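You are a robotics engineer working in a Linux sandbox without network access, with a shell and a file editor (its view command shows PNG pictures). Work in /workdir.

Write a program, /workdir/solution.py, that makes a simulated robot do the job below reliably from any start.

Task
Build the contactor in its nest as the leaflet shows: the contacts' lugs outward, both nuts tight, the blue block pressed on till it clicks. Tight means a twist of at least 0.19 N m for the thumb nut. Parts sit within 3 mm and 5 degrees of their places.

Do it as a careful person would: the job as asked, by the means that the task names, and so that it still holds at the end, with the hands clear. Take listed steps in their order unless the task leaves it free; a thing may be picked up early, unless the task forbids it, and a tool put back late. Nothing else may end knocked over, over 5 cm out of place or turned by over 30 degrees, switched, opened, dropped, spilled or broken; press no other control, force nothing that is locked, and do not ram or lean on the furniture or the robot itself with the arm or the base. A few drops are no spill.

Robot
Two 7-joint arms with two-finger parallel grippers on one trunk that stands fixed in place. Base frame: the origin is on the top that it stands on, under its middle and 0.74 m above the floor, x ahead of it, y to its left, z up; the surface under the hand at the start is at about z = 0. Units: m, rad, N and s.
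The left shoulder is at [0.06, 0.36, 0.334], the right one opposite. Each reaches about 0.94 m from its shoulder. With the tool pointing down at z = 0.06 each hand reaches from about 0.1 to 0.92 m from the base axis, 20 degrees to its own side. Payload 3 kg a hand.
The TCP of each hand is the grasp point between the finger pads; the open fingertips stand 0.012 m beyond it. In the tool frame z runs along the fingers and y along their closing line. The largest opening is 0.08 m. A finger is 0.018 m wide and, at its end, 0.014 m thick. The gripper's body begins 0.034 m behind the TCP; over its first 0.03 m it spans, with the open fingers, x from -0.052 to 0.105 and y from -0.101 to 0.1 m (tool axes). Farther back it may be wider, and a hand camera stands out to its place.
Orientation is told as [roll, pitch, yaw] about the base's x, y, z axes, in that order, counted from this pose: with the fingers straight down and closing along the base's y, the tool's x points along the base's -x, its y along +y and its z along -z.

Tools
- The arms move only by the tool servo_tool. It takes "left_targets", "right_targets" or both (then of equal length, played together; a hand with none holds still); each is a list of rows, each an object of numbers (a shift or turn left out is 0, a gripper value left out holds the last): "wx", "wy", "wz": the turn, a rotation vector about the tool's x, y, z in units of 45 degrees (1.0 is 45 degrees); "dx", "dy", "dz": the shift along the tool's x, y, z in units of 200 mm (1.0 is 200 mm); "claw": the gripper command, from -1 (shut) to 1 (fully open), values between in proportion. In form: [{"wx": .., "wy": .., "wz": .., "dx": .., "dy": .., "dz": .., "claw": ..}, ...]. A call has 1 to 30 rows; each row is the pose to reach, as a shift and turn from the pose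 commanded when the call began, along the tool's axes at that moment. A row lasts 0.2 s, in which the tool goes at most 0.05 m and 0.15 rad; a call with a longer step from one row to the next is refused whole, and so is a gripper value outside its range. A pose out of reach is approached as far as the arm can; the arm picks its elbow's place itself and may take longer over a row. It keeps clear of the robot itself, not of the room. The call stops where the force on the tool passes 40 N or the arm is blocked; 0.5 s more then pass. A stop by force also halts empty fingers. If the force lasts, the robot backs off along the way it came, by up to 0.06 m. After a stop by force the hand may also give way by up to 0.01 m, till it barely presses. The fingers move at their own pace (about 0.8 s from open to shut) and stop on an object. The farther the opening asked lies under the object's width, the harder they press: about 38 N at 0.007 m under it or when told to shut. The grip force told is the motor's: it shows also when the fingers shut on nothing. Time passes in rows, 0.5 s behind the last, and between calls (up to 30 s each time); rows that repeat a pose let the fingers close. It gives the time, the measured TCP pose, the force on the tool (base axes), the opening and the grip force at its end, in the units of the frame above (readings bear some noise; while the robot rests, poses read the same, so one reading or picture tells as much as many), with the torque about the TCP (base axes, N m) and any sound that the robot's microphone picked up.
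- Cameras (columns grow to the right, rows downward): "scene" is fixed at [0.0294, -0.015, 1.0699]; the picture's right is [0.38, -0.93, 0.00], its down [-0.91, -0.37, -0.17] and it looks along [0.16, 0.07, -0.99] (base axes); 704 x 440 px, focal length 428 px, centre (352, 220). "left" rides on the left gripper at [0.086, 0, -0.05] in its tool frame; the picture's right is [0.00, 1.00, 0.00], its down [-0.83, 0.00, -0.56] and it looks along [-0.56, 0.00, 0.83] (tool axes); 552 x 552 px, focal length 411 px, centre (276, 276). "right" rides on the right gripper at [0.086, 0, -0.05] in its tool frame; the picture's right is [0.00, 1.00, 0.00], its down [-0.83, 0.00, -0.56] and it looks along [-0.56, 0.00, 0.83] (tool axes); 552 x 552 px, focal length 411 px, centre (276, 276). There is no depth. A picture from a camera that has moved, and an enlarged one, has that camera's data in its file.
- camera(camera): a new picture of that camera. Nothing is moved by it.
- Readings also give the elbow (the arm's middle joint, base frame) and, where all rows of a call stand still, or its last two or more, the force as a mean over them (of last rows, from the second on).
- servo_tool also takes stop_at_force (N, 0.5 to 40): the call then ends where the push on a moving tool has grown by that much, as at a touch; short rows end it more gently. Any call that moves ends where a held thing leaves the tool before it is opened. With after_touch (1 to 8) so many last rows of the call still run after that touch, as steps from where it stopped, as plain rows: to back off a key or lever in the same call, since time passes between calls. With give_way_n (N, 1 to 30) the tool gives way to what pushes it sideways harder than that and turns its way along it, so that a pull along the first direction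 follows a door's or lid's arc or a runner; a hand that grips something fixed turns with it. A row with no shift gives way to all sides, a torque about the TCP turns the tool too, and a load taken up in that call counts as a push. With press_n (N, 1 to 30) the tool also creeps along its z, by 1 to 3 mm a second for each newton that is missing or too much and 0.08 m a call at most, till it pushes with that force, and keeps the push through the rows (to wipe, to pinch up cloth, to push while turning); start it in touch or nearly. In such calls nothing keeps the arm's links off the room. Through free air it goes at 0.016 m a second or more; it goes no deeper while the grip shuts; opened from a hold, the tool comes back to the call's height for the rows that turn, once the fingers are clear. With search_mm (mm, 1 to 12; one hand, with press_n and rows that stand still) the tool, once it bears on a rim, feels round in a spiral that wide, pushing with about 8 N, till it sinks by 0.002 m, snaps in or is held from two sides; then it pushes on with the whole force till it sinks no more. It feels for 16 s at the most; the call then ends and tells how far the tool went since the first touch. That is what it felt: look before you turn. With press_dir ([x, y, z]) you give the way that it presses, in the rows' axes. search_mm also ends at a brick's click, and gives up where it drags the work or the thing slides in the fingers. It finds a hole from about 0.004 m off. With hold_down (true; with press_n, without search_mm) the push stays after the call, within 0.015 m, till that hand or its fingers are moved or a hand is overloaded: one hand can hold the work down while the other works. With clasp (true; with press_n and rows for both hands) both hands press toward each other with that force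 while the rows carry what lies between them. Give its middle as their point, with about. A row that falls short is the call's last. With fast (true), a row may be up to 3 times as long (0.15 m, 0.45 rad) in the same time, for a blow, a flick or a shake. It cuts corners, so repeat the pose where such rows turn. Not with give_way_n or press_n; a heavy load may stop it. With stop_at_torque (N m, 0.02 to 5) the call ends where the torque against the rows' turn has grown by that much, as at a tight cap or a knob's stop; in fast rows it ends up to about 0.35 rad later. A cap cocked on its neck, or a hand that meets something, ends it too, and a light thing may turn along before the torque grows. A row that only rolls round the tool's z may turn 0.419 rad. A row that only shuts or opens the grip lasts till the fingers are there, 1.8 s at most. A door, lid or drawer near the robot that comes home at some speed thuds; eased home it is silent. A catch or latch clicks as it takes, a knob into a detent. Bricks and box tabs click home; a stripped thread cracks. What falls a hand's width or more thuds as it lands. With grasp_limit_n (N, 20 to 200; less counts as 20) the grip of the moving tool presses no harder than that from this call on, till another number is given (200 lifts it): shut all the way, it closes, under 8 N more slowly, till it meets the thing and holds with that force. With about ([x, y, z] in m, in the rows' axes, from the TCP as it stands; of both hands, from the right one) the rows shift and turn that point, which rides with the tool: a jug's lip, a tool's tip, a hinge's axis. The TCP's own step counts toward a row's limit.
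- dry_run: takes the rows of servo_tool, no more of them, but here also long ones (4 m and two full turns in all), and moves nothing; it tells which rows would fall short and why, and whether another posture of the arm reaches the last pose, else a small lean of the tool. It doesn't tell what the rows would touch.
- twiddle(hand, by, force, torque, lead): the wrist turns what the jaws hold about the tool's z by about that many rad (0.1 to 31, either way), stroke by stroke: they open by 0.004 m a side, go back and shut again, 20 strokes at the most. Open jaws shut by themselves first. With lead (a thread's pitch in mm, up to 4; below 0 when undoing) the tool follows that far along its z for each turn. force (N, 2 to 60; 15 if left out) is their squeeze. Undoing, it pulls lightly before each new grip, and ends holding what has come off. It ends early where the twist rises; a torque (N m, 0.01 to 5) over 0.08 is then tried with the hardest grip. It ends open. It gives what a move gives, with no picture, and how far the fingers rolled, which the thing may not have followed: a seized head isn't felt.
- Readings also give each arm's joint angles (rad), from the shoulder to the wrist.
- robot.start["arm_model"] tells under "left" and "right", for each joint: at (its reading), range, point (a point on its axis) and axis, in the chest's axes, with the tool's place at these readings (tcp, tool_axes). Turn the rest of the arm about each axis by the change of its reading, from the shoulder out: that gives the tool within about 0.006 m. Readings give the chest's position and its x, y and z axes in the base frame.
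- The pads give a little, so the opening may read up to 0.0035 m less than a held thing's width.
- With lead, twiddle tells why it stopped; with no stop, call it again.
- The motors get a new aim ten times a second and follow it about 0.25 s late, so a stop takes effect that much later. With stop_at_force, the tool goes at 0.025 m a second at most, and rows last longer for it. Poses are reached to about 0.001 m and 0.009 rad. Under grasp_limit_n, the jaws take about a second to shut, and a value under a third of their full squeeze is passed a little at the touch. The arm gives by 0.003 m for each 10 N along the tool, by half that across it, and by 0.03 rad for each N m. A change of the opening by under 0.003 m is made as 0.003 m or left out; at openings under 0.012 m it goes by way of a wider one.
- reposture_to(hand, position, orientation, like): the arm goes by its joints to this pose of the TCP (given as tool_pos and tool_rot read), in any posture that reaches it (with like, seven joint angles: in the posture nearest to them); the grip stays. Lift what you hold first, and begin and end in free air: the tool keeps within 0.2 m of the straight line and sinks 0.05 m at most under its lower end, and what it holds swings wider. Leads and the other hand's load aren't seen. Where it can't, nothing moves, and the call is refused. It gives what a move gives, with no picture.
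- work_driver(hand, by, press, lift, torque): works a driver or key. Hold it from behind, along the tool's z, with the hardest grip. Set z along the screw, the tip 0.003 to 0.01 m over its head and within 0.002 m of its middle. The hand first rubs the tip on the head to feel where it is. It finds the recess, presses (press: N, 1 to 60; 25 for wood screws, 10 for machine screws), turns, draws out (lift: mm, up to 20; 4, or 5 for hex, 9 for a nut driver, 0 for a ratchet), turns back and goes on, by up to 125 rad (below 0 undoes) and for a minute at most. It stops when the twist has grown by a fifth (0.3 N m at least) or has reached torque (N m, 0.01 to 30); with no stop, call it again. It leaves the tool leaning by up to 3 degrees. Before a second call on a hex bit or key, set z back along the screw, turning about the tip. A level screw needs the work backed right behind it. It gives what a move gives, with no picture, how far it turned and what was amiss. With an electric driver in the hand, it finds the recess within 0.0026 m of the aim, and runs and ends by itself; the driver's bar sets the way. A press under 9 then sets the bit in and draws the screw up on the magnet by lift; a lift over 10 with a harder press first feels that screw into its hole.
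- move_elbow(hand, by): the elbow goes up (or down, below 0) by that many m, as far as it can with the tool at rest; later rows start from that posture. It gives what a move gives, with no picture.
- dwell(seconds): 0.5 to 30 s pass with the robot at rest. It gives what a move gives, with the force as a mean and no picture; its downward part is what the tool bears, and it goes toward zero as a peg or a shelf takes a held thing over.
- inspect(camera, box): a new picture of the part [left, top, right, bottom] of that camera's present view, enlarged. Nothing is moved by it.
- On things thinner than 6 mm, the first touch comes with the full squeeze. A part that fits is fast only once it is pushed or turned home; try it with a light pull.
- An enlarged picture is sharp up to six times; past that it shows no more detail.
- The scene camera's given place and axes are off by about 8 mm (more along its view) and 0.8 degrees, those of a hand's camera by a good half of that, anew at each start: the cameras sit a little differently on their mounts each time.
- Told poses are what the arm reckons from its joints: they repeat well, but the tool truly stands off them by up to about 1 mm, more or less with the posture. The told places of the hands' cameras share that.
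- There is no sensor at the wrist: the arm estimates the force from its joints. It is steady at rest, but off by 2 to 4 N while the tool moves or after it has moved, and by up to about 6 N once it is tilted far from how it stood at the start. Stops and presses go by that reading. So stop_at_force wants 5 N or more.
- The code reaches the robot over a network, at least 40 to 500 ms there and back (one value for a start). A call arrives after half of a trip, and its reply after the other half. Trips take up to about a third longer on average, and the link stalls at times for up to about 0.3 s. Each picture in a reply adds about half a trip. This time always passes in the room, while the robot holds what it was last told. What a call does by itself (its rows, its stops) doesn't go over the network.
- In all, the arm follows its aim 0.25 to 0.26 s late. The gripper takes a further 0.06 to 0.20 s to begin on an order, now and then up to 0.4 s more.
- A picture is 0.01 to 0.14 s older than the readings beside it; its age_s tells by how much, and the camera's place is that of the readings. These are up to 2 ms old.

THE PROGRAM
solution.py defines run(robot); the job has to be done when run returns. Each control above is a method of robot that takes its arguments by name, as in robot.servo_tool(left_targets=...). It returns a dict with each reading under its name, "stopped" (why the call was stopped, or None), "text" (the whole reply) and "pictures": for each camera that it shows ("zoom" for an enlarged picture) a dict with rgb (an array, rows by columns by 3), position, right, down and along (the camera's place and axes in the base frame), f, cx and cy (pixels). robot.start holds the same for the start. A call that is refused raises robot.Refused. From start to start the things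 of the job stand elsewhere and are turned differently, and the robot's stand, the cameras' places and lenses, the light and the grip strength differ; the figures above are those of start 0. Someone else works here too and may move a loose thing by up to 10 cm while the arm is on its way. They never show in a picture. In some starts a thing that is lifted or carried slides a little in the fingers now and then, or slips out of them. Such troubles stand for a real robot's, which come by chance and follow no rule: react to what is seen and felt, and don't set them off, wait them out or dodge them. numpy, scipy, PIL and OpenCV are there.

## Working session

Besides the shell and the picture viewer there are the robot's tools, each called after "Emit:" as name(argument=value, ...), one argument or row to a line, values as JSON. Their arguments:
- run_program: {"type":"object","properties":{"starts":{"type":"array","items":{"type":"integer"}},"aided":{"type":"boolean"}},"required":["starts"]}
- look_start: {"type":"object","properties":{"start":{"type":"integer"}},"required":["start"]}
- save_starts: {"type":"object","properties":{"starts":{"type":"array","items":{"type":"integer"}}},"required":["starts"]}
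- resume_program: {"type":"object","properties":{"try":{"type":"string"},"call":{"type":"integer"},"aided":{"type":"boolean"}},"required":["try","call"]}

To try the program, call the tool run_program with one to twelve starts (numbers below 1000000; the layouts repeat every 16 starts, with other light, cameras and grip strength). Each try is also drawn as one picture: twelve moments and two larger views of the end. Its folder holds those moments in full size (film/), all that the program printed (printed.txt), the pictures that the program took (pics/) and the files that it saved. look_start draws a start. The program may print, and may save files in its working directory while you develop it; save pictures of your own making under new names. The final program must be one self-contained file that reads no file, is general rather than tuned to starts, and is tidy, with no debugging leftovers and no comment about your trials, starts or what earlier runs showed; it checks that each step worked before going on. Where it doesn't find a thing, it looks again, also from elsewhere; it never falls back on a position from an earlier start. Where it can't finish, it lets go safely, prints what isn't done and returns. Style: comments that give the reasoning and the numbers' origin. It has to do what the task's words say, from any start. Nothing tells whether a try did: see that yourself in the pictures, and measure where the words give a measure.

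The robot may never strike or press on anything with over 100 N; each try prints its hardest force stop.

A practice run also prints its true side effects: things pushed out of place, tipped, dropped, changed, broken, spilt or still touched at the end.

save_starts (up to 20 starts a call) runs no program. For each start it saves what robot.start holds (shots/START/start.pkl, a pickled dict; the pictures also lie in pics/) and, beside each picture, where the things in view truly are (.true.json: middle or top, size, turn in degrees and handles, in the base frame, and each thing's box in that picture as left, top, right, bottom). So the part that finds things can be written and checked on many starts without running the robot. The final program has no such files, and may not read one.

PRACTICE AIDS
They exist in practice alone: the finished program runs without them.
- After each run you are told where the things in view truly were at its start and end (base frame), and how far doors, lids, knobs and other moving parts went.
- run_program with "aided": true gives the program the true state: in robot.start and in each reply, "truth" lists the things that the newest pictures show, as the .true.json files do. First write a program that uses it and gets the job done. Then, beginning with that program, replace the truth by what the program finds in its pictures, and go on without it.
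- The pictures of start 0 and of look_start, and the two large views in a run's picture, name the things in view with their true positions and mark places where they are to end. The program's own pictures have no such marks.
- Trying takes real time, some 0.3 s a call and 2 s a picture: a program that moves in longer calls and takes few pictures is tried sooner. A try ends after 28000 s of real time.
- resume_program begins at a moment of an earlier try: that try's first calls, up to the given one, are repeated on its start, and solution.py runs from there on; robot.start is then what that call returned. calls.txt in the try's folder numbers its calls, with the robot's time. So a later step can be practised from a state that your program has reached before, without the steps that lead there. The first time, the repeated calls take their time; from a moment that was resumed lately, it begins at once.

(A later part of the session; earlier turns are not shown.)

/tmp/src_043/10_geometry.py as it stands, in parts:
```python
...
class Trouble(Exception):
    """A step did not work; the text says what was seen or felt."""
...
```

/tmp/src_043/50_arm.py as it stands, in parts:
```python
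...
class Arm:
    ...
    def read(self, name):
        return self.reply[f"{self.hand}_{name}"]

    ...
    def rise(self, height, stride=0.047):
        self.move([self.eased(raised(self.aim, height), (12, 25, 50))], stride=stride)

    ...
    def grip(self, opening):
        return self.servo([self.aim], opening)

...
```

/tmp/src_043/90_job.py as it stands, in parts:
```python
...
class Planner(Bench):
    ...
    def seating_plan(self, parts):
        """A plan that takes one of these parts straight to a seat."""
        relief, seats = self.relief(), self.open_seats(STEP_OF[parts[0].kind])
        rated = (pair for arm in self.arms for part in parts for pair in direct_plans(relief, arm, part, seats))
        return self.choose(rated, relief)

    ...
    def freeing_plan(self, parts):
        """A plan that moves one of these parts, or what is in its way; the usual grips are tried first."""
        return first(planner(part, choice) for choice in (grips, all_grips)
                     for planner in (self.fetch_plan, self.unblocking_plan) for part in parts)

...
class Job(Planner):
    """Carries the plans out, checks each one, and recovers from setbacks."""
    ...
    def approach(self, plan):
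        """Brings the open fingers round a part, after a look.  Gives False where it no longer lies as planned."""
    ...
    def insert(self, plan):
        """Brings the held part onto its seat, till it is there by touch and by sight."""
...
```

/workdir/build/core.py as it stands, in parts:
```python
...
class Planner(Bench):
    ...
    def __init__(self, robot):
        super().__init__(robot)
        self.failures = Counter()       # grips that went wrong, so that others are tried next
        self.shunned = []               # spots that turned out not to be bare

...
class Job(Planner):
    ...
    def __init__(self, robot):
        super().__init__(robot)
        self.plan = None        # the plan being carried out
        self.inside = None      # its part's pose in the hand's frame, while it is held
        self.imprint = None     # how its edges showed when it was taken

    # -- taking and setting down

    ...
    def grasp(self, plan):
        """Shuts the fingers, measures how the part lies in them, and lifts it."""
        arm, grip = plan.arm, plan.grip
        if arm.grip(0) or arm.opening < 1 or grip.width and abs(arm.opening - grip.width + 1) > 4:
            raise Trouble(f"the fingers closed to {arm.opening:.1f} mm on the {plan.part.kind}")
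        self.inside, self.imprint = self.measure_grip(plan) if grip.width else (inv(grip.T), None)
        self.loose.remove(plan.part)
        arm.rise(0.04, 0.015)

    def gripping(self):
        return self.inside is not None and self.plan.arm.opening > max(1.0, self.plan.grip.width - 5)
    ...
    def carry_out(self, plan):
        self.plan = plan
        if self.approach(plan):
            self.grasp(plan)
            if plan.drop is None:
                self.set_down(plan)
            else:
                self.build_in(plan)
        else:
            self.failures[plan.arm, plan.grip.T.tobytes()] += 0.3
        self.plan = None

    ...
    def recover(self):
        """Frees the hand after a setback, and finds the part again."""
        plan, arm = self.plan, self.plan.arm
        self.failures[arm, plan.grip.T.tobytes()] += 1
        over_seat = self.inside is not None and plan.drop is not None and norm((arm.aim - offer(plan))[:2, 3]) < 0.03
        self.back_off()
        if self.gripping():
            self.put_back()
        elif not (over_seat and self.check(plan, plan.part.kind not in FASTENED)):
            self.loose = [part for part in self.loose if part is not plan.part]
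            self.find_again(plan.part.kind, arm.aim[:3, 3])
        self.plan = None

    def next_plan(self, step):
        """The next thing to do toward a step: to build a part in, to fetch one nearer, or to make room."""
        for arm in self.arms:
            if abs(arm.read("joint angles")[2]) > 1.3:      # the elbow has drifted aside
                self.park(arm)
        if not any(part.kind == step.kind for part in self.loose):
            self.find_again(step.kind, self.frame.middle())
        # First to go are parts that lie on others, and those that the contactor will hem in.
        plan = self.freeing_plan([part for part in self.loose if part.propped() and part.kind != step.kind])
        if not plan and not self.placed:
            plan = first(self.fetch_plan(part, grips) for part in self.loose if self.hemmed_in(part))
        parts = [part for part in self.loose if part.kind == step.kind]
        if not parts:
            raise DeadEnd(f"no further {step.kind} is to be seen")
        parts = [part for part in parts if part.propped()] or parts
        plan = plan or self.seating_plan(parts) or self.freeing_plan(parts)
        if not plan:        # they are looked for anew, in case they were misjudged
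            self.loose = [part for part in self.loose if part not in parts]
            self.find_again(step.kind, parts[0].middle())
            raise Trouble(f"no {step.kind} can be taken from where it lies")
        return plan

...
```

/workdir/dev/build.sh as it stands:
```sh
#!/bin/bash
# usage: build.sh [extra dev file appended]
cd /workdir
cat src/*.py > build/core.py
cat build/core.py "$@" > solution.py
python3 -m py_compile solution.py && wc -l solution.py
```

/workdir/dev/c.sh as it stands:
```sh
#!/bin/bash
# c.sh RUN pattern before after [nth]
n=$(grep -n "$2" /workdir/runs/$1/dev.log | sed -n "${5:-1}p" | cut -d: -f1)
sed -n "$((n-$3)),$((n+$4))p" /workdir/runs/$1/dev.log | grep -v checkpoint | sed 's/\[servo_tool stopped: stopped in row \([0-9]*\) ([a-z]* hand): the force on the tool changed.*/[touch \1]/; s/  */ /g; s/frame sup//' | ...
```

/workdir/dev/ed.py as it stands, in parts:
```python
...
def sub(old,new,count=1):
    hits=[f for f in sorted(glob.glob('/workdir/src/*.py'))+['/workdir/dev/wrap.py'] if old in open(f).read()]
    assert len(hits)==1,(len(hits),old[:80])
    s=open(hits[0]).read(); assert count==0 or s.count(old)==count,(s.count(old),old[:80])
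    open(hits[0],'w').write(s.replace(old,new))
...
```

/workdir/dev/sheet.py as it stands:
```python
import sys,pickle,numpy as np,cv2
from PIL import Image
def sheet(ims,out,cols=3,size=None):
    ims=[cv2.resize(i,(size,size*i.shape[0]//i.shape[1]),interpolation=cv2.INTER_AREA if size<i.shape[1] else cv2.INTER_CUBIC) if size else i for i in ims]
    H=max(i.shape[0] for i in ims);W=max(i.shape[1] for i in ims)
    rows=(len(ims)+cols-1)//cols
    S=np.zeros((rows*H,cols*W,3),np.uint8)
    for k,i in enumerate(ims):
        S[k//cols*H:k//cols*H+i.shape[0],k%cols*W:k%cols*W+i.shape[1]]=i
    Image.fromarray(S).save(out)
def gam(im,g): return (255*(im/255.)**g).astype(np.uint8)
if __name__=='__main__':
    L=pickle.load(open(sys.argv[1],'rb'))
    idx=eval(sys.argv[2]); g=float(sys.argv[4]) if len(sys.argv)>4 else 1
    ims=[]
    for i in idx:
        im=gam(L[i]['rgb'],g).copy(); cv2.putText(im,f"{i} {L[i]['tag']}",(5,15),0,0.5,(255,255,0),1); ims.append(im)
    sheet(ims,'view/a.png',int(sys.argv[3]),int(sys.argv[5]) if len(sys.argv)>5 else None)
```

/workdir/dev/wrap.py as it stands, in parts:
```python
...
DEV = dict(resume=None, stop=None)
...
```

View /workdir/view/a.png

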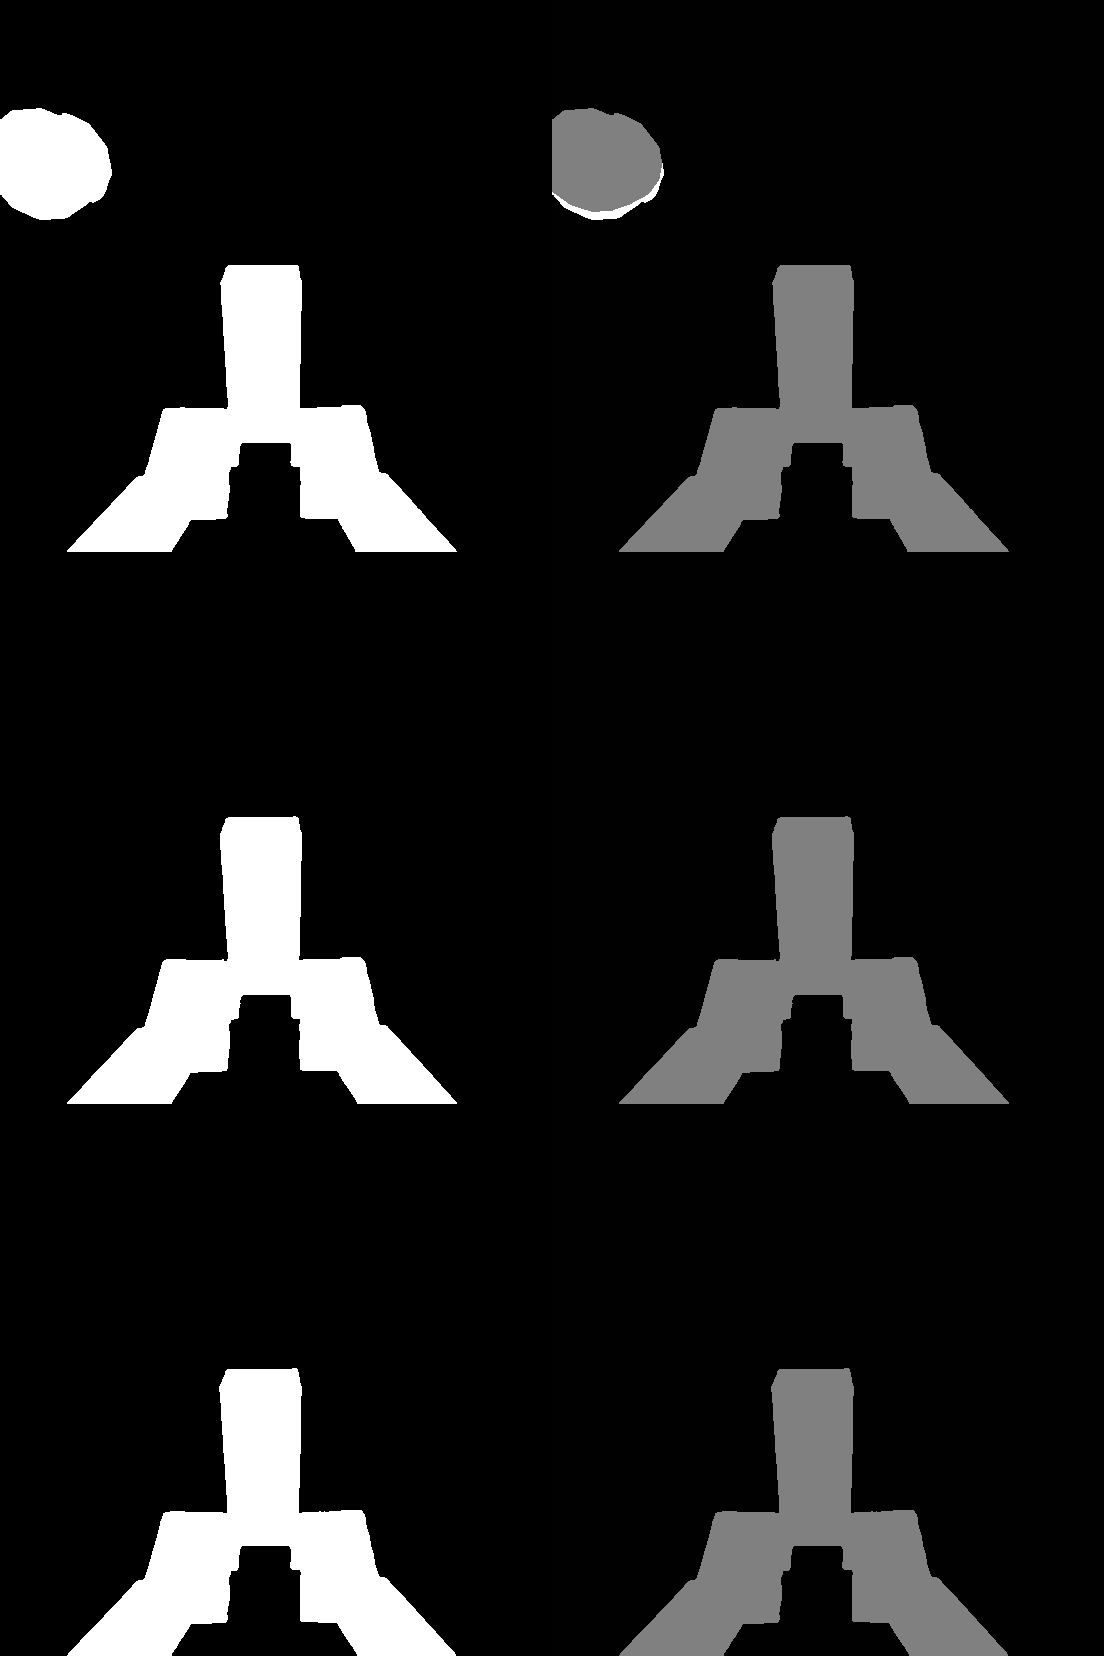

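```bash
cd /workdir && dev/build.sh dev/wrap.py dev/opt.py
```

```text
2534 solution.py
```

Emit:
run_program(
  starts=[64,65,67,68,72,78,82,85,92],
)

```text
start 64: the program ran to its end; ended at 1247 s after 741 calls; force stops 0; side effects: none; picture: runs/044_start64/film.png
truly, at the start (base frame, m): magnet coil middle [0.3, 0.317, 0.014], turned -12.0 degrees; return spring middle [0.442, 0.133, 0.007], turned -48.0 degrees; contact carrier middle [0.239, 0.444, 0.02], turned 132.0 degrees; contact bridge middle [0.369, -0.081, 0.006], turned 96.0 degrees; contact bridge middle [0.366, -0.15, 0.006], turned -35.0 degrees; contact bridge middle [0.251, -0.18, 0.006], turned 157.0 degrees; terminal rail middle [0.078, 0.163, 0.011], turned 91.0 degrees; fixed contact middle [0.12, 0.059, 0.01], turned 20.0 degrees; fixed contact middle [0.181, -0.248, 0.01], turned 59.0 degrees; fixed contact middle [0.154, -0.035, 0.01], turned -130.0 degrees; terminal rail middle [0.382, 0.448, 0.011], turned 160.0 degrees; fixed contact middle [0.396, 0.031, 0.01], turned 64.0 degrees; fixed contact middle [0.301, 0.011, 0.01], turned 18.0 degrees; fixed contact middle [0.335, -0.288, 0.01], turned 68.0 degrees; arc chute middle [0.412, 0.276, 0.02], turned 110.0 degrees; thumb nut middle [0.097, -0.078, 0.007], turned -80.0 degrees
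truly, at the end (base frame, m): contact bridge middle [0.3, 0.151, 0.089], turned -90.0 degrees; terminal rail middle [0.27, 0.15, 0.077], turned 90.0 degrees; fixed contact middle [0.268, 0.12, 0.086], turned -90.0 degrees; fixed contact middle [0.269, 0.18, 0.086], turned -90.0 degrees; fixed contact middle [0.268, 0.15, 0.086], turned -89.0 degrees; terminal rail middle [0.33, 0.15, 0.077], turned 90.0 degrees; fixed contact middle [0.331, 0.12, 0.085], turned 89.0 degrees; fixed contact middle [0.331, 0.149, 0.085], turned 89.0 degrees; fixed contact middle [0.331, 0.179, 0.085], turned 89.0 degrees; arc chute middle [0.3, 0.151, 0.095], turned 89.0 degrees; thumb nut middle [0.3, 0.208, 0.115], turned -131.0 degrees; thumb nut middle [0.3, 0.092, 0.115], turned 90.0 degrees; auxiliary block middle [0.3, 0.151, 0.121], turned -91.0 degrees
BUILT

start 65: the program ran to its end; ended at 1188 s after 664 calls; force stops 0; side effects: none; picture: runs/044_start65/film.png
truly, at the start (base frame, m): magnet coil middle [0.228, 0.242, 0.014], turned 78.0 degrees; return spring middle [0.124, -0.029, 0.007], turned 38.0 degrees; contact carrier middle [0.31, 0.139, 0.02], turned -171.0 degrees; contact bridge middle [0.14, 0.133, 0.006], turned 23.0 degrees; contact bridge middle [0.398, -0.153, 0.006], turned 138.0 degrees; contact bridge middle [0.195, -0.06, 0.006], turned 13.0 degrees; terminal rail middle [0.271, 0.403, 0.011], turned 5.0 degrees; fixed contact middle [0.464, -0.279, 0.01], turned -138.0 degrees; fixed contact middle [0.288, -0.133, 0.01], turned 110.0 degrees; fixed contact middle [0.084, -0.107, 0.01], turned -88.0 degrees; terminal rail middle [0.529, 0.275, 0.011], turned 15.0 degrees; fixed contact middle [0.327, -0.224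, 0.01], turned -117.0 degrees; fixed contact middle [0.424, -0.095, 0.01], turned -18.0 degrees; fixed contact middle [0.208, -0.404, 0.01], turned -109.0 degrees; arc chute middle [0.417, 0.14, 0.02], turned 75.0 degrees; thumb nut middle [0.253, -0.196, 0.007], turned -112.0 degrees
truly, at the end (base frame, m): contact bridge middle [0.299, -0.029, 0.089], turned -90.0 degrees; terminal rail middle [0.33, 0.001, 0.077], turned 90.0 degrees; fixed contact middle [0.269, 0.031, 0.085], turned -90.0 degrees; fixed contact middle [0.331, 0.031, 0.086], turned 89.0 degrees; fixed contact middle [0.332, 0.001, 0.086], turned 90.0 degrees; terminal rail middle [0.27, 0.001, 0.077], turned -90.0 degrees; fixed contact middle [0.27, -0.029, 0.085], turned -89.0 degrees; fixed contact middle [0.27, 0.001, 0.085], turned -91.0 degrees; fixed contact middle [0.332, -0.029, 0.086], turned 91.0 degrees; arc chute middle [0.3, 0.0, 0.095], turned 90.0 degrees; thumb nut middle [0.3, -0.058, 0.115], turned -174.0 degrees; thumb nut middle [0.3, 0.058, 0.115], turned 120.0 degrees; auxiliary block middle [0.3, 0.0, 0.121], turned 90.0 degrees
BUILT

start 67: the program ran to its end; ended at 1504 s after 702 calls; force stops 0; side effects: none; picture: runs/044_start67/film.png
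truly, at the start (base frame, m): magnet coil middle [0.516, 0.261, 0.014], turned 5.0 degrees; return spring middle [0.321, 0.117, 0.007], turned -125.0 degrees; contact bridge middle [0.217, -0.407, 0.006], turned -79.0 degrees; contact bridge middle [0.273, -0.227, 0.006], turned 174.0 degrees; contact bridge middle [0.209, -0.256, 0.006], turned -62.0 degrees; terminal rail middle [0.288, 0.267, 0.011], turned -107.0 degrees; fixed contact middle [0.406, -0.108, 0.01], turned -145.0 degrees; fixed contact middle [0.319, -0.189, 0.01], turned 154.0 degrees; fixed contact middle [0.269, -0.351, 0.01], turned 67.0 degrees; terminal rail middle [0.418, 0.19, 0.011], turned -72.0 degrees; fixed contact middle [0.369, -0.369, 0.01], turned 33.0 degrees; fixed contact middle [0.399, -0.26, 0.01], turned -88.0 degrees; fixed contact middle [0.372, -0.196, 0.01], turned 178.0 degrees; arc chute middle [0.119, 0.132, 0.02], turned -180.0 degrees; thumb nut middle [0.426, -0.447, 0.007], turned 121.0 degrees; thumb nut middle [0.179, -0.056, 0.007], turned 178.0 degrees
truly, at the end (base frame, m): contact bridge middle [0.3, -0.079, 0.089], turned -90.0 degrees; contact bridge middle [0.3, -0.02, 0.089], turned -90.0 degrees; contact bridge middle [0.301, -0.05, 0.089], turned -90.0 degrees; terminal rail middle [0.33, -0.049, 0.077], turned -90.0 degrees; fixed contact middle [0.269, -0.049, 0.085], turned -91.0 degrees; fixed contact middle [0.331, -0.079, 0.086], turned 88.0 degrees; fixed contact middle [0.331, -0.049, 0.086], turned 90.0 degrees; terminal rail middle [0.27, -0.049, 0.077], turned -90.0 degrees; fixed contact middle [0.331, -0.019, 0.086], turned 89.0 degrees; fixed contact middle [0.269, -0.02, 0.085], turned -90.0 degrees; fixed contact middle [0.269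, -0.079, 0.085], turned -91.0 degrees; arc chute middle [0.299, -0.049, 0.095], turned 90.0 degrees; thumb nut middle [0.3, 0.008, 0.115], turned 136.0 degrees; thumb nut middle [0.3, -0.108, 0.115], turned 109.0 degrees; auxiliary block middle [0.299, -0.049, 0.121], turned 90.0 degrees
Setback: the left arm stopped on its way: stopped in row 4 (left hand): the held thing left the tool; the commanded pose is now the measured one
Setback: the left arm stopped on its way: stopped in row 7 (left hand): the held thing left the tool; the commanded pose is now the measured one
Setback: the right arm stopped on its way: stopped in row 4 (right hand): the held thing left the tool; the commanded pose is now the measured one
Setback: the right arm stopped on its way: stopped in row 6 (right hand): the held thing left the tool; the commanded pose is now the measured one
Setback: the right arm stopped on its way: stopped in row 4 (right hand): the held thing left the tool; the commanded pose is now the measured one
BUILT

start 68: the program ran to its end; ended at 1514 s after 759 calls; force stops 0; side effects: none; picture: runs/044_start68/film.png
truly, at the start (base frame, m): magnet coil middle [0.458, 0.103, 0.014], turned -66.0 degrees; return spring middle [0.426, 0.015, 0.007], turned -73.0 degrees; contact carrier middle [0.26, 0.304, 0.02], turned -75.0 degrees; contact bridge middle [0.224, -0.189, 0.006], turned 115.0 degrees; contact bridge middle [0.246, -0.261, 0.006], turned 107.0 degrees; contact bridge middle [0.404, -0.061, 0.006], turned -109.0 degrees; terminal rail middle [0.055, 0.173, 0.011], turned -83.0 degrees; fixed contact middle [0.191, -0.314, 0.01], turned -128.0 degrees; fixed contact middle [0.474, -0.121, 0.01], turned -88.0 degrees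; fixed contact middle [0.31, -0.106, 0.01], turned 130.0 degrees; terminal rail middle [0.216, 0.421, 0.011], turned -31.0 degrees; fixed contact middle [0.145, -0.084, 0.01], turned -143.0 degrees; fixed contact middle [0.132, 0.039, 0.01], turned 147.0 degrees; fixed contact middle [0.472, -0.057, 0.01], turned 45.0 degrees; arc chute middle [0.391, 0.371, 0.02], turned -156.0 degrees; thumb nut middle [0.086, -0.197, 0.007], turned -88.0 degrees
truly, at the end (base frame, m): contact carrier middle [0.3, 0.101, 0.074], turned -90.0 degrees; contact bridge middle [0.3, 0.131, 0.089], turned 90.0 degrees; contact bridge middle [0.3, 0.071, 0.089], turned 90.0 degrees; contact bridge middle [0.3, 0.101, 0.089], turned -90.0 degrees; terminal rail middle [0.331, 0.1, 0.077], turned -90.0 degrees; fixed contact middle [0.332, 0.13, 0.086], turned 90.0 degrees; fixed contact middle [0.269, 0.1, 0.085], turned -89.0 degrees; fixed contact middle [0.331, 0.07, 0.086], turned 89.0 degrees; terminal rail middle [0.27, 0.1, 0.077], turned 90.0 degrees; fixed contact middle [0.269, 0.07, 0.085], turned -91.0 degrees; fixed contact middle [0.332, 0.101, 0.086], turned 90.0 degrees; fixed contact middle [0.27, 0.13, 0.085], turned -89.0 degrees; arc chute middle [0.301, 0.1, 0.095], turned -90.0 degrees; thumb nut middle [0.3, 0.158, 0.115], turned -120.0 degrees; thumb nut middle [0.3, 0.042, 0.115], turned 180.0 degrees; auxiliary block middle [0.301, 0.1, 0.121], turned -91.0 degrees
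Setback: the left arm stopped on its way: stopped in row 6 (left hand): the held thing left the tool; the commanded pose is now the measured one
BUILT

start 72: the program ran to its end; ended at 1333 s after 804 calls; force stops 0; side effects: none; picture: runs/044_start72/film.png
truly, at the start (base frame, m): magnet coil middle [0.24, 0.226, 0.014], turned 10.0 degrees; return spring middle [0.206, -0.013, 0.007], turned -52.0 degrees; contact carrier middle [0.181, 0.353, 0.02], turned 121.0 degrees; contact bridge middle [0.147, -0.234, 0.006], turned 26.0 degrees; contact bridge middle [0.074, -0.091, 0.006], turned -77.0 degrees; contact bridge middle [0.442, 0.017, 0.006], turned 85.0 degrees; terminal rail middle [0.382, 0.329, 0.011], turned 171.0 degrees; fixed contact middle [0.438, 0.1, 0.01], turned -179.0 degrees; fixed contact middle [0.198, -0.098, 0.01], turned -150.0 degrees; fixed contact middle [0.194, 0.149, 0.01], turned 19.0 degrees; terminal rail middle [0.442, 0.454, 0.011], turned 69.0 degrees; fixed contact middle [0.418, -0.105, 0.01], turned 13.0 degrees; fixed contact middle [0.493, -0.179, 0.01], turned -48.0 degrees; fixed contact middle [0.31, -0.126, 0.01], turned 110.0 degrees; arc chute middle [0.403, 0.228, 0.02], turned 156.0 degrees; thumb nut middle [0.385, -0.358, 0.007], turned -79.0 degrees
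truly, at the end (base frame, m): terminal rail middle [0.27, 0.05, 0.077], turned 90.0 degrees; fixed contact middle [0.269, 0.02, 0.086], turned -90.0 degrees; fixed contact middle [0.268, 0.05, 0.086], turned -89.0 degrees; fixed contact middle [0.331, 0.02, 0.085], turned 90.0 degrees; terminal rail middle [0.33, 0.05, 0.077], turned 90.0 degrees; fixed contact middle [0.331, 0.08, 0.085], turned 89.0 degrees; fixed contact middle [0.269, 0.08, 0.086], turned -90.0 degrees; fixed contact middle [0.331, 0.05, 0.085], turned 90.0 degrees; arc chute middle [0.3, 0.05, 0.095], turned 90.0 degrees; thumb nut middle [0.3, 0.108, 0.115], turned -137.0 degrees; thumb nut middle [0.3, -0.008, 0.115], turned 173.0 degrees; auxiliary block middle [0.3, 0.05, 0.121], turned 90.0 degrees
Setback: the right arm stopped on its way: stopped in row 4 (right hand): the held thing left the tool; the commanded pose is now the measured one
Setback: no clear way to the carrier
Setback: the right arm stopped on its way: stopped in row 4 (right hand): the held thing left the tool; the commanded pose is now the measured one
Setback: the right arm stopped on its way: stopped in row 9 (right hand): the held thing left the tool; the commanded pose is now the measured one
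Setback: the left arm stopped on its way: stopped in row 7 (left hand): the held thing left the tool; the commanded pose is now the measured one
BUILT

start 78: the program ran to its end; ended at 1298 s after 682 calls; force stops 0; side effects: none; picture: runs/044_start78/film.png
truly, at the start (base frame, m): magnet coil middle [0.117, 0.179, 0.014], turned 12.0 degrees; return spring middle [0.192, 0.367, 0.007], turned 1.0 degrees; contact carrier middle [0.273, 0.288, 0.02], turned 66.0 degrees; contact bridge middle [0.116, 0.012, 0.006], turned -19.0 degrees; contact bridge middle [0.2, 0.211, 0.006], turned 30.0 degrees; contact bridge middle [0.385, -0.058, 0.006], turned 20.0 degrees; terminal rail middle [0.276, 0.483, 0.011], turned 34.0 degrees; fixed contact middle [0.315, -0.12, 0.01], turned -117.0 degrees; fixed contact middle [0.404, 0.138, 0.01], turned 59.0 degrees; fixed contact middle [0.271, -0.258, 0.01], turned 0.0 degrees; terminal rail middle [0.326, 0.375, 0.011], turned 4.0 degrees; fixed contact middle [0.368, 0.251, 0.01], turned -82.0 degrees; fixed contact middle [0.385, -0.133, 0.01], turned 40.0 degrees; fixed contact middle [0.356, -0.281, 0.01], turned 66.0 degrees; arc chute middle [0.45, 0.263, 0.02], turned -95.0 degrees; thumb nut middle [0.37, -0.223, 0.007], turned -166.0 degrees
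truly, at the end (base frame, m): contact carrier middle [0.3, 0.1, 0.074], turned 90.0 degrees; contact bridge middle [0.3, 0.13, 0.089], turned -90.0 degrees; contact bridge middle [0.3, 0.1, 0.089], turned 90.0 degrees; contact bridge middle [0.3, 0.07, 0.089], turned 90.0 degrees; terminal rail middle [0.33, 0.101, 0.077], turned 90.0 degrees; fixed contact middle [0.27, 0.071, 0.085], turned -90.0 degrees; fixed contact middle [0.332, 0.101, 0.086], turned 89.0 degrees; fixed contact middle [0.269, 0.131, 0.085], turned -90.0 degrees; terminal rail middle [0.27, 0.101, 0.077], turned 90.0 degrees; fixed contact middle [0.27, 0.101, 0.085], turned -90.0 degrees; fixed contact middle [0.331, 0.071, 0.086], turned 90.0 degrees; fixed contact middle [0.332, 0.131, 0.086], turned 90.0 degrees; arc chute middle [0.3, 0.101, 0.095], turned -90.0 degrees; thumb nut middle [0.3, 0.042, 0.115], turned 117.0 degrees; thumb nut middle [0.3, 0.158, 0.115], turned -168.0 degrees; auxiliary block middle [0.3, 0.101, 0.121], turned -90.0 degrees
BUILT

start 82: the program ran to its end; ended at 1160 s after 639 calls; force stops 0; side effects: none; picture: runs/044_start82/film.png
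truly, at the start (base frame, m): magnet coil middle [0.417, 0.327, 0.014], turned -18.0 degrees; return spring middle [0.394, 0.081, 0.007], turned -88.0 degrees; contact carrier middle [0.108, 0.214, 0.02], turned 100.0 degrees; contact bridge middle [0.447, -0.237, 0.006], turned 48.0 degrees; contact bridge middle [0.343, -0.218, 0.006], turned 97.0 degrees; contact bridge middle [0.188, -0.266, 0.006], turned 83.0 degrees; terminal rail middle [0.227, 0.334, 0.011], turned 110.0 degrees; fixed contact middle [0.178, 0.109, 0.01], turned -171.0 degrees; fixed contact middle [0.136, 0.015, 0.01], turned -167.0 degrees; fixed contact middle [0.407, -0.122, 0.01], turned -145.0 degrees; terminal rail middle [0.251, 0.204, 0.011], turned 166.0 degrees; fixed contact middle [0.255, -0.377, 0.01], turned 102.0 degrees; fixed contact middle [0.184, -0.207, 0.01], turned -129.0 degrees; fixed contact middle [0.405, -0.068, 0.01], turned 75.0 degrees; arc chute middle [0.39, 0.199, 0.02], turned 60.0 degrees; thumb nut middle [0.523, -0.242, 0.007], turned -80.0 degrees
truly, at the end (base frame, m): contact bridge middle [0.299, 0.051, 0.089], turned 90.0 degrees; contact bridge middle [0.299, 0.021, 0.089], turned 90.0 degrees; terminal rail middle [0.329, 0.05, 0.077], turned 90.0 degrees; fixed contact middle [0.269, 0.05, 0.085], turned -89.0 degrees; fixed contact middle [0.269, 0.079, 0.085], turned -90.0 degrees; fixed contact middle [0.331, 0.021, 0.086], turned 90.0 degrees; terminal rail middle [0.27, 0.05, 0.077], turned -90.0 degrees; fixed contact middle [0.331, 0.05, 0.086], turned 89.0 degrees; fixed contact middle [0.269, 0.019, 0.085], turned -90.0 degrees; fixed contact middle [0.33, 0.08, 0.086], turned 90.0 degrees; arc chute middle [0.299, 0.05, 0.095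], turned 90.0 degrees; thumb nut middle [0.3, 0.108, 0.115], turned -133.0 degrees; thumb nut middle [0.3, -0.008, 0.115], turned -171.0 degrees; auxiliary block middle [0.299, 0.05, 0.121], turned -90.0 degrees
BUILT

start 85: the program ran to its end; ended at 1504 s after 883 calls; force stops 0; side effects: none; picture: runs/044_start85/film.png
truly, at the start (base frame, m): magnet coil middle [0.279, 0.227, 0.014], turned -14.0 degrees; return spring middle [0.106, -0.236, 0.007], turned -95.0 degrees; contact carrier middle [0.11, 0.067, 0.02], turned -51.0 degrees; contact bridge middle [0.228, -0.349, 0.006], turned -150.0 degrees; contact bridge middle [0.3, -0.472, 0.006], turned 73.0 degrees; contact bridge middle [0.403, -0.252, 0.006], turned -21.0 degrees; terminal rail middle [0.173, -0.035, 0.011], turned 153.0 degrees; fixed contact middle [0.396, -0.467, 0.01], turned -98.0 degrees; fixed contact middle [0.42, -0.531, 0.01], turned -161.0 degrees; fixed contact middle [0.353, -0.135, 0.01], turned -39.0 degrees; terminal rail middle [0.29, 0.11, 0.011], turned 82.0 degrees; fixed contact middle [0.161, -0.159, 0.01], turned -177.0 degrees; fixed contact middle [0.372, -0.59, 0.01], turned -96.0 degrees; fixed contact middle [0.243, -0.66, 0.01], turned 42.0 degrees; arc chute middle [0.353, -0.072, 0.02], turned -180.0 degrees; thumb nut middle [0.23, -0.509, 0.007], turned 107.0 degrees
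truly, at the end (base frame, m): contact bridge middle [0.249, -0.169, 0.089], turned 90.0 degrees; terminal rail middle [0.22, -0.199, 0.077], turned 90.0 degrees; fixed contact middle [0.219, -0.199, 0.086], turned -90.0 degrees; fixed contact middle [0.28, -0.199, 0.085], turned 90.0 degrees; fixed contact middle [0.219, -0.169, 0.086], turned -89.0 degrees; terminal rail middle [0.28, -0.199, 0.077], turned 90.0 degrees; fixed contact middle [0.28, -0.169, 0.085], turned 89.0 degrees; fixed contact middle [0.218, -0.229, 0.086], turned -91.0 degrees; fixed contact middle [0.28, -0.229, 0.085], turned 91.0 degrees; arc chute middle [0.25, -0.199, 0.095], turned -90.0 degrees; thumb nut middle [0.25, -0.258, 0.115], turned 94.0 degrees; thumb nut middle [0.25, -0.142, 0.115], turned -151.0 degrees; auxiliary block middle [0.25, -0.199, 0.121], turned -89.0 degrees
BUILT

start 92: the program ran to its end; ended at 1447 s after 801 calls; force stops 0; side effects: none; picture: runs/044_start92/film.png
truly, at the start (base frame, m): magnet coil middle [0.227, 0.343, 0.014], turned -10.0 degrees; return spring middle [0.387, 0.367, 0.007], turned 37.0 degrees; contact carrier middle [0.26, 0.523, 0.02], turned -18.0 degrees; contact bridge middle [0.213, 0.064, 0.006], turned 38.0 degrees; contact bridge middle [0.374, 0.295, 0.006], turned -130.0 degrees; contact bridge middle [0.01, -0.087, 0.006], turned 167.0 degrees; terminal rail middle [0.282, 0.376, 0.011], turned -88.0 degrees; fixed contact middle [0.46, 0.02, 0.01], turned -51.0 degrees; fixed contact middle [0.177, 0.175, 0.01], turned -124.0 degrees; fixed contact middle [0.318, -0.104, 0.01], turned 69.0 degrees; terminal rail middle [0.382, 0.508, 0.011], turned 120.0 degrees; fixed contact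 middle [0.354, -0.16, 0.01], turned -83.0 degrees; fixed contact middle [0.138, -0.114, 0.01], turned -101.0 degrees; fixed contact middle [0.415, -0.076, 0.01], turned 153.0 degrees; arc chute middle [0.461, 0.279, 0.02], turned 92.0 degrees; thumb nut middle [0.116, -0.009, 0.007], turned -88.0 degrees
truly, at the end (base frame, m): magnet coil middle [0.3, 0.151, 0.026], turned 0.0 degrees; contact bridge middle [0.3, 0.12, 0.089], turned 89.0 degrees; terminal rail middle [0.27, 0.15, 0.077], turned -90.0 degrees; fixed contact middle [0.269, 0.12, 0.086], turned -90.0 degrees; fixed contact middle [0.331, 0.15, 0.085], turned 90.0 degrees; fixed contact middle [0.331, 0.12, 0.085], turned 91.0 degrees; terminal rail middle [0.33, 0.15, 0.077], turned 90.0 degrees; fixed contact middle [0.269, 0.15, 0.086], turned -90.0 degrees; fixed contact middle [0.269, 0.18, 0.086], turned -90.0 degrees; arc chute middle [0.3, 0.151, 0.095], turned 90.0 degrees; thumb nut middle [0.3, 0.092, 0.115], turned -149.0 degrees; thumb nut middle [0.3, 0.208, 0.115], turned -139.0 degrees; auxiliary block middle [0.301, 0.151, 0.121], turned -90.0 degrees
Setback: the left arm stopped on its way: stopped in row 13 (left hand): the held thing left the tool; the commanded pose is now the measured one
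Setback: the contact is not to be seen in the fingers
Setback: no clear way with the bridge
BUILT
```

```bash
cd /workdir && W=170 dev/c.sh 044_start72 "no clear way" 4 4;  W=170 dev/c.sh 044_start92 "not to be seen in" 10 12; W=170 dev/c.sh 044_start92 "no clear way" 5 6; grep -l UNEXP runs/044*/dev.log runs/043*/dev.log; tail -qn1 runs/044*/dev.log; cat runs/044_start67/printed.txt | tail -3
```

```text
 197 [dry] row 7, 8, 9 (row 7: the arm would meet the robot's body; short by 0.014 m and 0.035 rad; no cle
 198 [dry] row 6, 7, 8 (row 6: the arm would meet the robot's body; short by 0.016 m and 0.035 rad; no cle
 200 PICK carrier left (180,353,0) 121d w 5 hand (201,331,46) -149d tilt 55 -> MAT (260,300,0) 120d drop None rest 0 0
 202 [reach] r as the arm can: row 21 (row 21: the arm would meet the robot's body; short by 0.006 m and 0.0 rad)
 202 >> Setback: no clear way to the carrier
 202 RECOVER at (202,331,71) -149d tilt 55 gripping False
 212 new carrier (180,354,0) 121d rest 0 pic 63
 213 [dry] row 6, 7, 8 (row 6: the arm would meet the robot's body; short by 0.008 m and 0.07 rad; no clea

 323 held -0.3 -0.5 -0.2 0.0 0.1 -0.1 sup 0.89 open 63.6 pic 90
 323 off 0.3 -0.2 15.2 0.0 0.0 -0.2  0.82 F [-1.1, -0.9, -1.7]
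 325 held -0.3 -0.5 -0.2 0.0 0.1 -0.1 sup 0.90 open 63.6 pic 91
 325 off 0.3 -0.1 10.8 -0.0 0.0 -0.2  0.82 F [-2.2, -0.8, -1.9]
 327 held -0.3 -0.5 -0.2 0.0 0.1 -0.1 sup 0.90 open 63.6 pic 92
 327 off 0.5 0.3 -0.2 -0.1 0.2 -0.2  0.81 F [-2.1, -0.6, 1.5]
 327 left -0.2
 330 SITS rail -0.4 -0.0 -0.1 -0.0 0.0 -0.3 sup 0.82 0.33 0.33 0.29 0.25 pic 93
 331 PICK contact right (416,-77,0) 153d w 2.9 hand (423,-62,24) -27d -> (-30,-30,76) 0d drop 0.002 rest 0 0
 338 >> Setback: the contact is not to be seen in the fingers
 338 RECOVER at (421,-62,23) -27d gripping False
 341 new contact (415,-77,0) 152d rest 0 pic 96
 342 PICK contact right (422,17,0) -30d w 2.9 hand (413,3,24) -30d -> (-30,30,76) 180d drop 0.002 rest 0 0
 345 reconsider contact rest 0 pic 97
 349 took 1.0 -0.6 0.8 -0.2 0.1 -0.2 z 0.4 sup 0.84 open 2.1 pic 98
 353 held 1.1 -0.5 0.8 -0.2 0.2 -0.2 sup 0.87 open 2.1 pic 99
 353 off -0.9 1.0 28.9 -0.1 0.2 0.9  0.70 F [-1.6, -2.3, -1.7]
 355 held 1.4 -0.6 -1.1 -0.0 1.4 -0.4 sup 0.84 open 2.1 pic 100
 355 off -1.3 0.2 17.0 0.1 1.3 -0.6  0.74 F [-2.8, -2.2, -0.2]
 357 held 1.4 -0.6 -1.1 -0.0 1.4 -0.4 sup 0.91 open 2.1 pic 101
 357 off 0.3 0.4 14.9 0.3 -0.1 -0.1  0.74 F [-1.2, -3.1, -0.1]

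 562 [dry] row 14 (row 14: the arm would meet the robot's body; short by 0.028 m and 0.454 rad; another po
 563 [dry] row 14, 19 (row 14: the arm would meet the robot's body; short by 0.012 m and 0.244 rad; anothe
 564 PICK bridge right (11,-85,0) 167d w 15.800000000000004 hand (9,-95,15) -103d -> MAT (140,-80,0) -90d drop None rest 0 0
 572 took -0.3 -0.5 -0.2 -0.1 -0.1 -0.6 z 0.3 sup 0.89 open 15.3 pic 161
 575 [dry] row 8 (row 8: joint 4 at its end (1 is at the shoulder); short by 0.029 m and 0.0 rad; another 
 575 >> Setback: no clear way with the bridge
 575 RECOVER at (8,-96,53) -103d gripping True
 578 [dry] row 5, 6, 7, 8, 9 (row 5: joint 7 at its end (1 is at the shoulder); short by 0.021 m and 0.908
 579 [dry] row 6, 7, 8, 9 (row 6: joint 7 at its end (1 is at the shoulder); short by 0.033 m and 1.134 ra
 583 held -0.4 -0.4 -0.4 -0.1 0.1 -0.5 sup 0.50 open 15.3 pic 162
 585 [touch 5]

 741 END real 1226 cpu 81
 664 END real 1199 cpu 65
 702 END real 1286 cpu 71
 759 END real 1328 cpu 74
 804 END real 1265 cpu 104
 682 END real 1207 cpu 73
 639 END real 1160 cpu 65
 883 END real 1340 cpu 92
 801 END real 1324 cpu 98
Setback: the right arm stopped on its way: stopped in row 6 (right hand): the held thing left the tool; the commanded pose is now the measured one
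Setback: the right arm stopped on its way: stopped in row 4 (right hand): the held thing left the tool; the commanded pose is now the measured one
BUILT
```

```bash
cd /workdir && ls runs/044_start92/pics | grep png | sed -n 92,98p; python - <<'E'
exec(open('/workdir/dev/h.py').read())
run='/workdir/runs/044_start92'
fs=sorted(glob.glob(f'{run}/pics/*.png'),key=lambda f:int(os.path.basename(f).split('_')[0]))
off=0 if glob.glob(f'{run}/pics/000_scene.png') else 2
sheet([np.array(Image.open(fs[n-off]).convert('RGB')) for n in (94,95,96)],'/workdir/view/a.png',3)
E
sed -n 331,339p runs/044_start92/calls.txt | cut -c1-200
```

```text
364_right.png
366_right.png
369_right.png
373_right.png
377_right.png
380_right.png
385_right.png
331 440.8 s dry_run
332 440.9 s dry_run
333 444.2 s servo_tool
334 444.3 s camera
335 445.8 s servo_tool
336 447.3 s servo_tool
337 448.5 s servo_tool
338 448.7 s camera
339 449.9 s servo_tool
```

View /workdir/view/a.png

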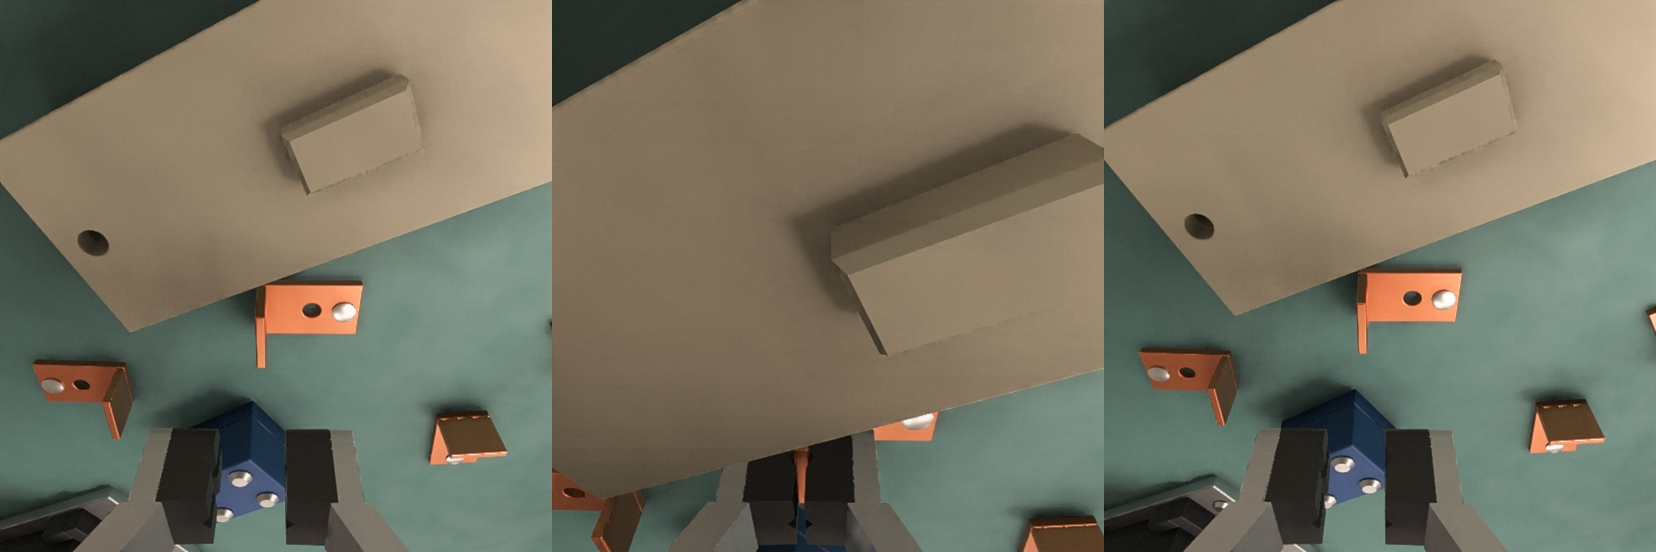

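```bash
cd /workdir && python - <<'E'
import sys; sys.path.insert(0,'/workdir/dev')
from ed import *
sub('''        self.shunned = []               # spots that turned out not to be bare''','''        self.shunned = []               # spots that turned out not to be bare, or hard to take a part from''')
sub('''        self.imprint = None     # how its edges showed when it was taken
''','''        self.imprint = None     # how its edges showed when it was taken
        self.misses = 0         # plans begun since a part was last lifted
''')
sub('''        self.loose.remove(plan.part)
        arm.rise(0.04, 0.015)
''','''        self.loose.remove(plan.part)
        self.misses = 0
        arm.rise(0.04, 0.015)
''')
sub('''        self.plan = plan
        if self.approach(plan):''','''        self.plan = plan
        self.misses += 1
        if self.approach(plan):''')
sub('''        self.failures[arm, plan.grip.T.tobytes()] += 1
        over_seat''','''        self.failures[arm, plan.grip.T.tobytes()] += 1
        if self.misses:
            self.shunned.append((plan.part.T[:3, 3], 0.07))
        over_seat''')
sub('''        plan = plan or self.seating_plan(parts) or self.freeing_plan(parts)
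''','''        if not plan and self.misses > 2:    # something hinders the way from here, so a part is moved elsewhere
            plan = self.freeing_plan(parts)
        plan = plan or self.seating_plan(parts) or self.freeing_plan(parts)
''')
E
cat dev/opt_res.py; grep -n "def free_spots" -A28 src/70_plan.py; grep -n "checkpoint\|PICK" runs/044_start92/dev.log | sed -n '/ 330 /,/ 470 /p' | cut -c1-150 | head -20
```

```text
DEV['resume']='/workdir/runs/034_start44/state/512.pkl'
DEV['stop']=lambda j: P.n>5
def _txt(a, r, poses, *k, **kw):
    LOG('  servo', len(poses), kw, p3(a.told()), 'want', p3(poses[-1]), 'F', a.read('wrist_force'), 'T', a.read('ft_torque'), 'q', a.read('joint angles'), 'el', a.read('elbow'))
    if r: LOG(a.reply['text'][:900])
hook(Arm, 'servo', _txt)
220:def free_spots(relief, kind, near, shunned):
221-    """Poses on bare mat between the arms' feet, where the mat is sure to be: roomy and near ones first.
222-
223-    shunned lists places to keep away from, each with its distance.
224-    """
225-    x, y = np.meshgrid(np.arange(0.12, 0.5, 0.02), np.arange(-0.32, 0.33, 0.02))
226-    spots = np.c_[x.ravel(), y.ravel()]
227-    for place, distance in shunned:
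228-        spots = spots[norm(spots - place[:2], axis=1) > distance]
229-    cells = np.round((spots - relief.ORIGIN) / MM).astype(int)
230-    room = cv2.distanceTransform(np.uint8(relief.grown[0] == 0), cv2.DIST_L2, 3)[cells[:, 1], cells[:, 0]] * MM
231-    shape = SHAPES[kind]
232-    order = np.argsort(0.1 * norm(spots - near[:2], axis=1) - np.minimum(room, 0.05 + shape.high[0]))
233-    poses = (flat(*spots[i], 0, angle * DEG) for i in order[:120:4] for angle in range(0, 360, 30))
234-    return [T for T in poses if relief.under(carry(T, shape.points[::4]), 12).max() == 0]
235-
236-
117: 330 checkpoint cpu 37
118: 331 PICK contact right (416,-77,0) 153d w 2.9 hand (423,-62,24) -27d -> (-30,-30,76) 0d drop 0.002 rest 0 0
122: 341 checkpoint cpu 38
123: 342 PICK contact right (422,17,0) -30d w 2.9 hand (413,3,24) -30d -> (-30,30,76) 180d drop 0.002 rest 0 0
136: 362 checkpoint cpu 41
137: 363 PICK contact right (359,-157,0) -83d w 2.9 hand (343,-160,24) -83d -> (0,30,76) 180d drop 0.002 rest 0 0
151: 387 checkpoint cpu 44
152: 388 PICK contact right (416,-76,0) 152d w 2.9 hand (424,-61,24) 152d -> (30,30,76) 180d drop 0.002 rest 0 0
165: 409 checkpoint cpu 46
169: 415 PICK contact left (317,-103,-0) 69d w 2.9 hand (333,-109,24) 69d -> (-30,-30,76) -0d drop 0.002 rest 0 0
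186: 441 checkpoint cpu 48
187: 446 PICK contact right (162,143,0) 30d w 2.9 hand (170,128,24) -150d -> (0,-30,76) -0d drop 0.002 rest 0 0
200: 470 checkpoint cpu 51
```

```bash
cd /workdir && cat > dev/opt_res.py <<'E'

DEV['resume']='/workdir/runs/044_start92/state/330.pkl'
DEV['stop']=lambda j: len(j.placed)>5
_mg=Job.measure_grip; _moved=[]
def _mg2(j, plan):
    if plan.drop is None: _moved.append(1)
    elif not _moved: raise Trouble('test: not seen')
    return _mg(j, plan)
Job.measure_grip=_mg2
E
dev/build.sh dev/wrap.py dev/opt_res.py
```

```text
2549 solution.py
```

Emit:
resume_program(
  try="044_start92",
  call=330,
)

```text
start 92: the program ran to its end; ended at 545 s after 85 calls; force stops 0; side effects: none; picture: runs/045_start92/film.png
truly, at the start (base frame, m): magnet coil middle [0.227, 0.343, 0.014], turned -10.0 degrees; return spring middle [0.387, 0.367, 0.007], turned 37.0 degrees; contact carrier middle [0.26, 0.523, 0.02], turned -18.0 degrees; contact bridge middle [0.213, 0.064, 0.006], turned 38.0 degrees; contact bridge middle [0.374, 0.295, 0.006], turned -130.0 degrees; contact bridge middle [0.01, -0.087, 0.006], turned 167.0 degrees; terminal rail middle [0.282, 0.376, 0.011], turned -88.0 degrees; fixed contact middle [0.46, 0.02, 0.01], turned -51.0 degrees; fixed contact middle [0.177, 0.175, 0.01], turned -124.0 degrees; fixed contact middle [0.318, -0.104, 0.01], turned 69.0 degrees; terminal rail middle [0.382, 0.508, 0.011], turned 120.0 degrees; fixed contact middle [0.354, -0.16, 0.01], turned -83.0 degrees; fixed contact middle [0.138, -0.114, 0.01], turned -101.0 degrees; fixed contact middle [0.415, -0.076, 0.01], turned 153.0 degrees; arc chute middle [0.461, 0.279, 0.02], turned 92.0 degrees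; thumb nut middle [0.116, -0.009, 0.007], turned -88.0 degrees
truly, at the end (base frame, m): magnet coil middle [0.3, 0.151, 0.026], turned 0.0 degrees; return spring middle [0.301, 0.151, 0.047], turned 27.0 degrees; contact carrier middle [0.3, 0.15, 0.074], turned -90.0 degrees; contact bridge middle [0.178, 0.059, 0.006], turned 60.0 degrees; contact bridge middle [0.01, -0.087, 0.006], turned 167.0 degrees; terminal rail middle [0.271, 0.15, 0.077], turned -90.0 degrees; fixed contact middle [0.42, 0.016, 0.01], turned -30.0 degrees; fixed contact middle [0.161, 0.139, 0.01], turned 30.0 degrees; fixed contact middle [0.318, -0.103, 0.01], turned 70.0 degrees; terminal rail middle [0.331, 0.15, 0.077], turned 90.0 degrees; fixed contact middle [0.269, 0.12, 0.086], turned -90.0 degrees; fixed contact middle [0.14, -0.122, 0.01], turned 120.0 degrees; fixed contact middle [0.414, -0.077, 0.01], turned 152.0 degrees; arc chute middle [0.472, -0.109, 0.02], turned 87.0 degrees; thumb nut middle [0.116, -0.009, 0.007], turned -88.0 degrees; auxiliary block middle [0.362, -0.018, 0.013], turned -84.0 degrees
Setback: test: not seen
Setback: test: not seen
Setback: test: not seen
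```

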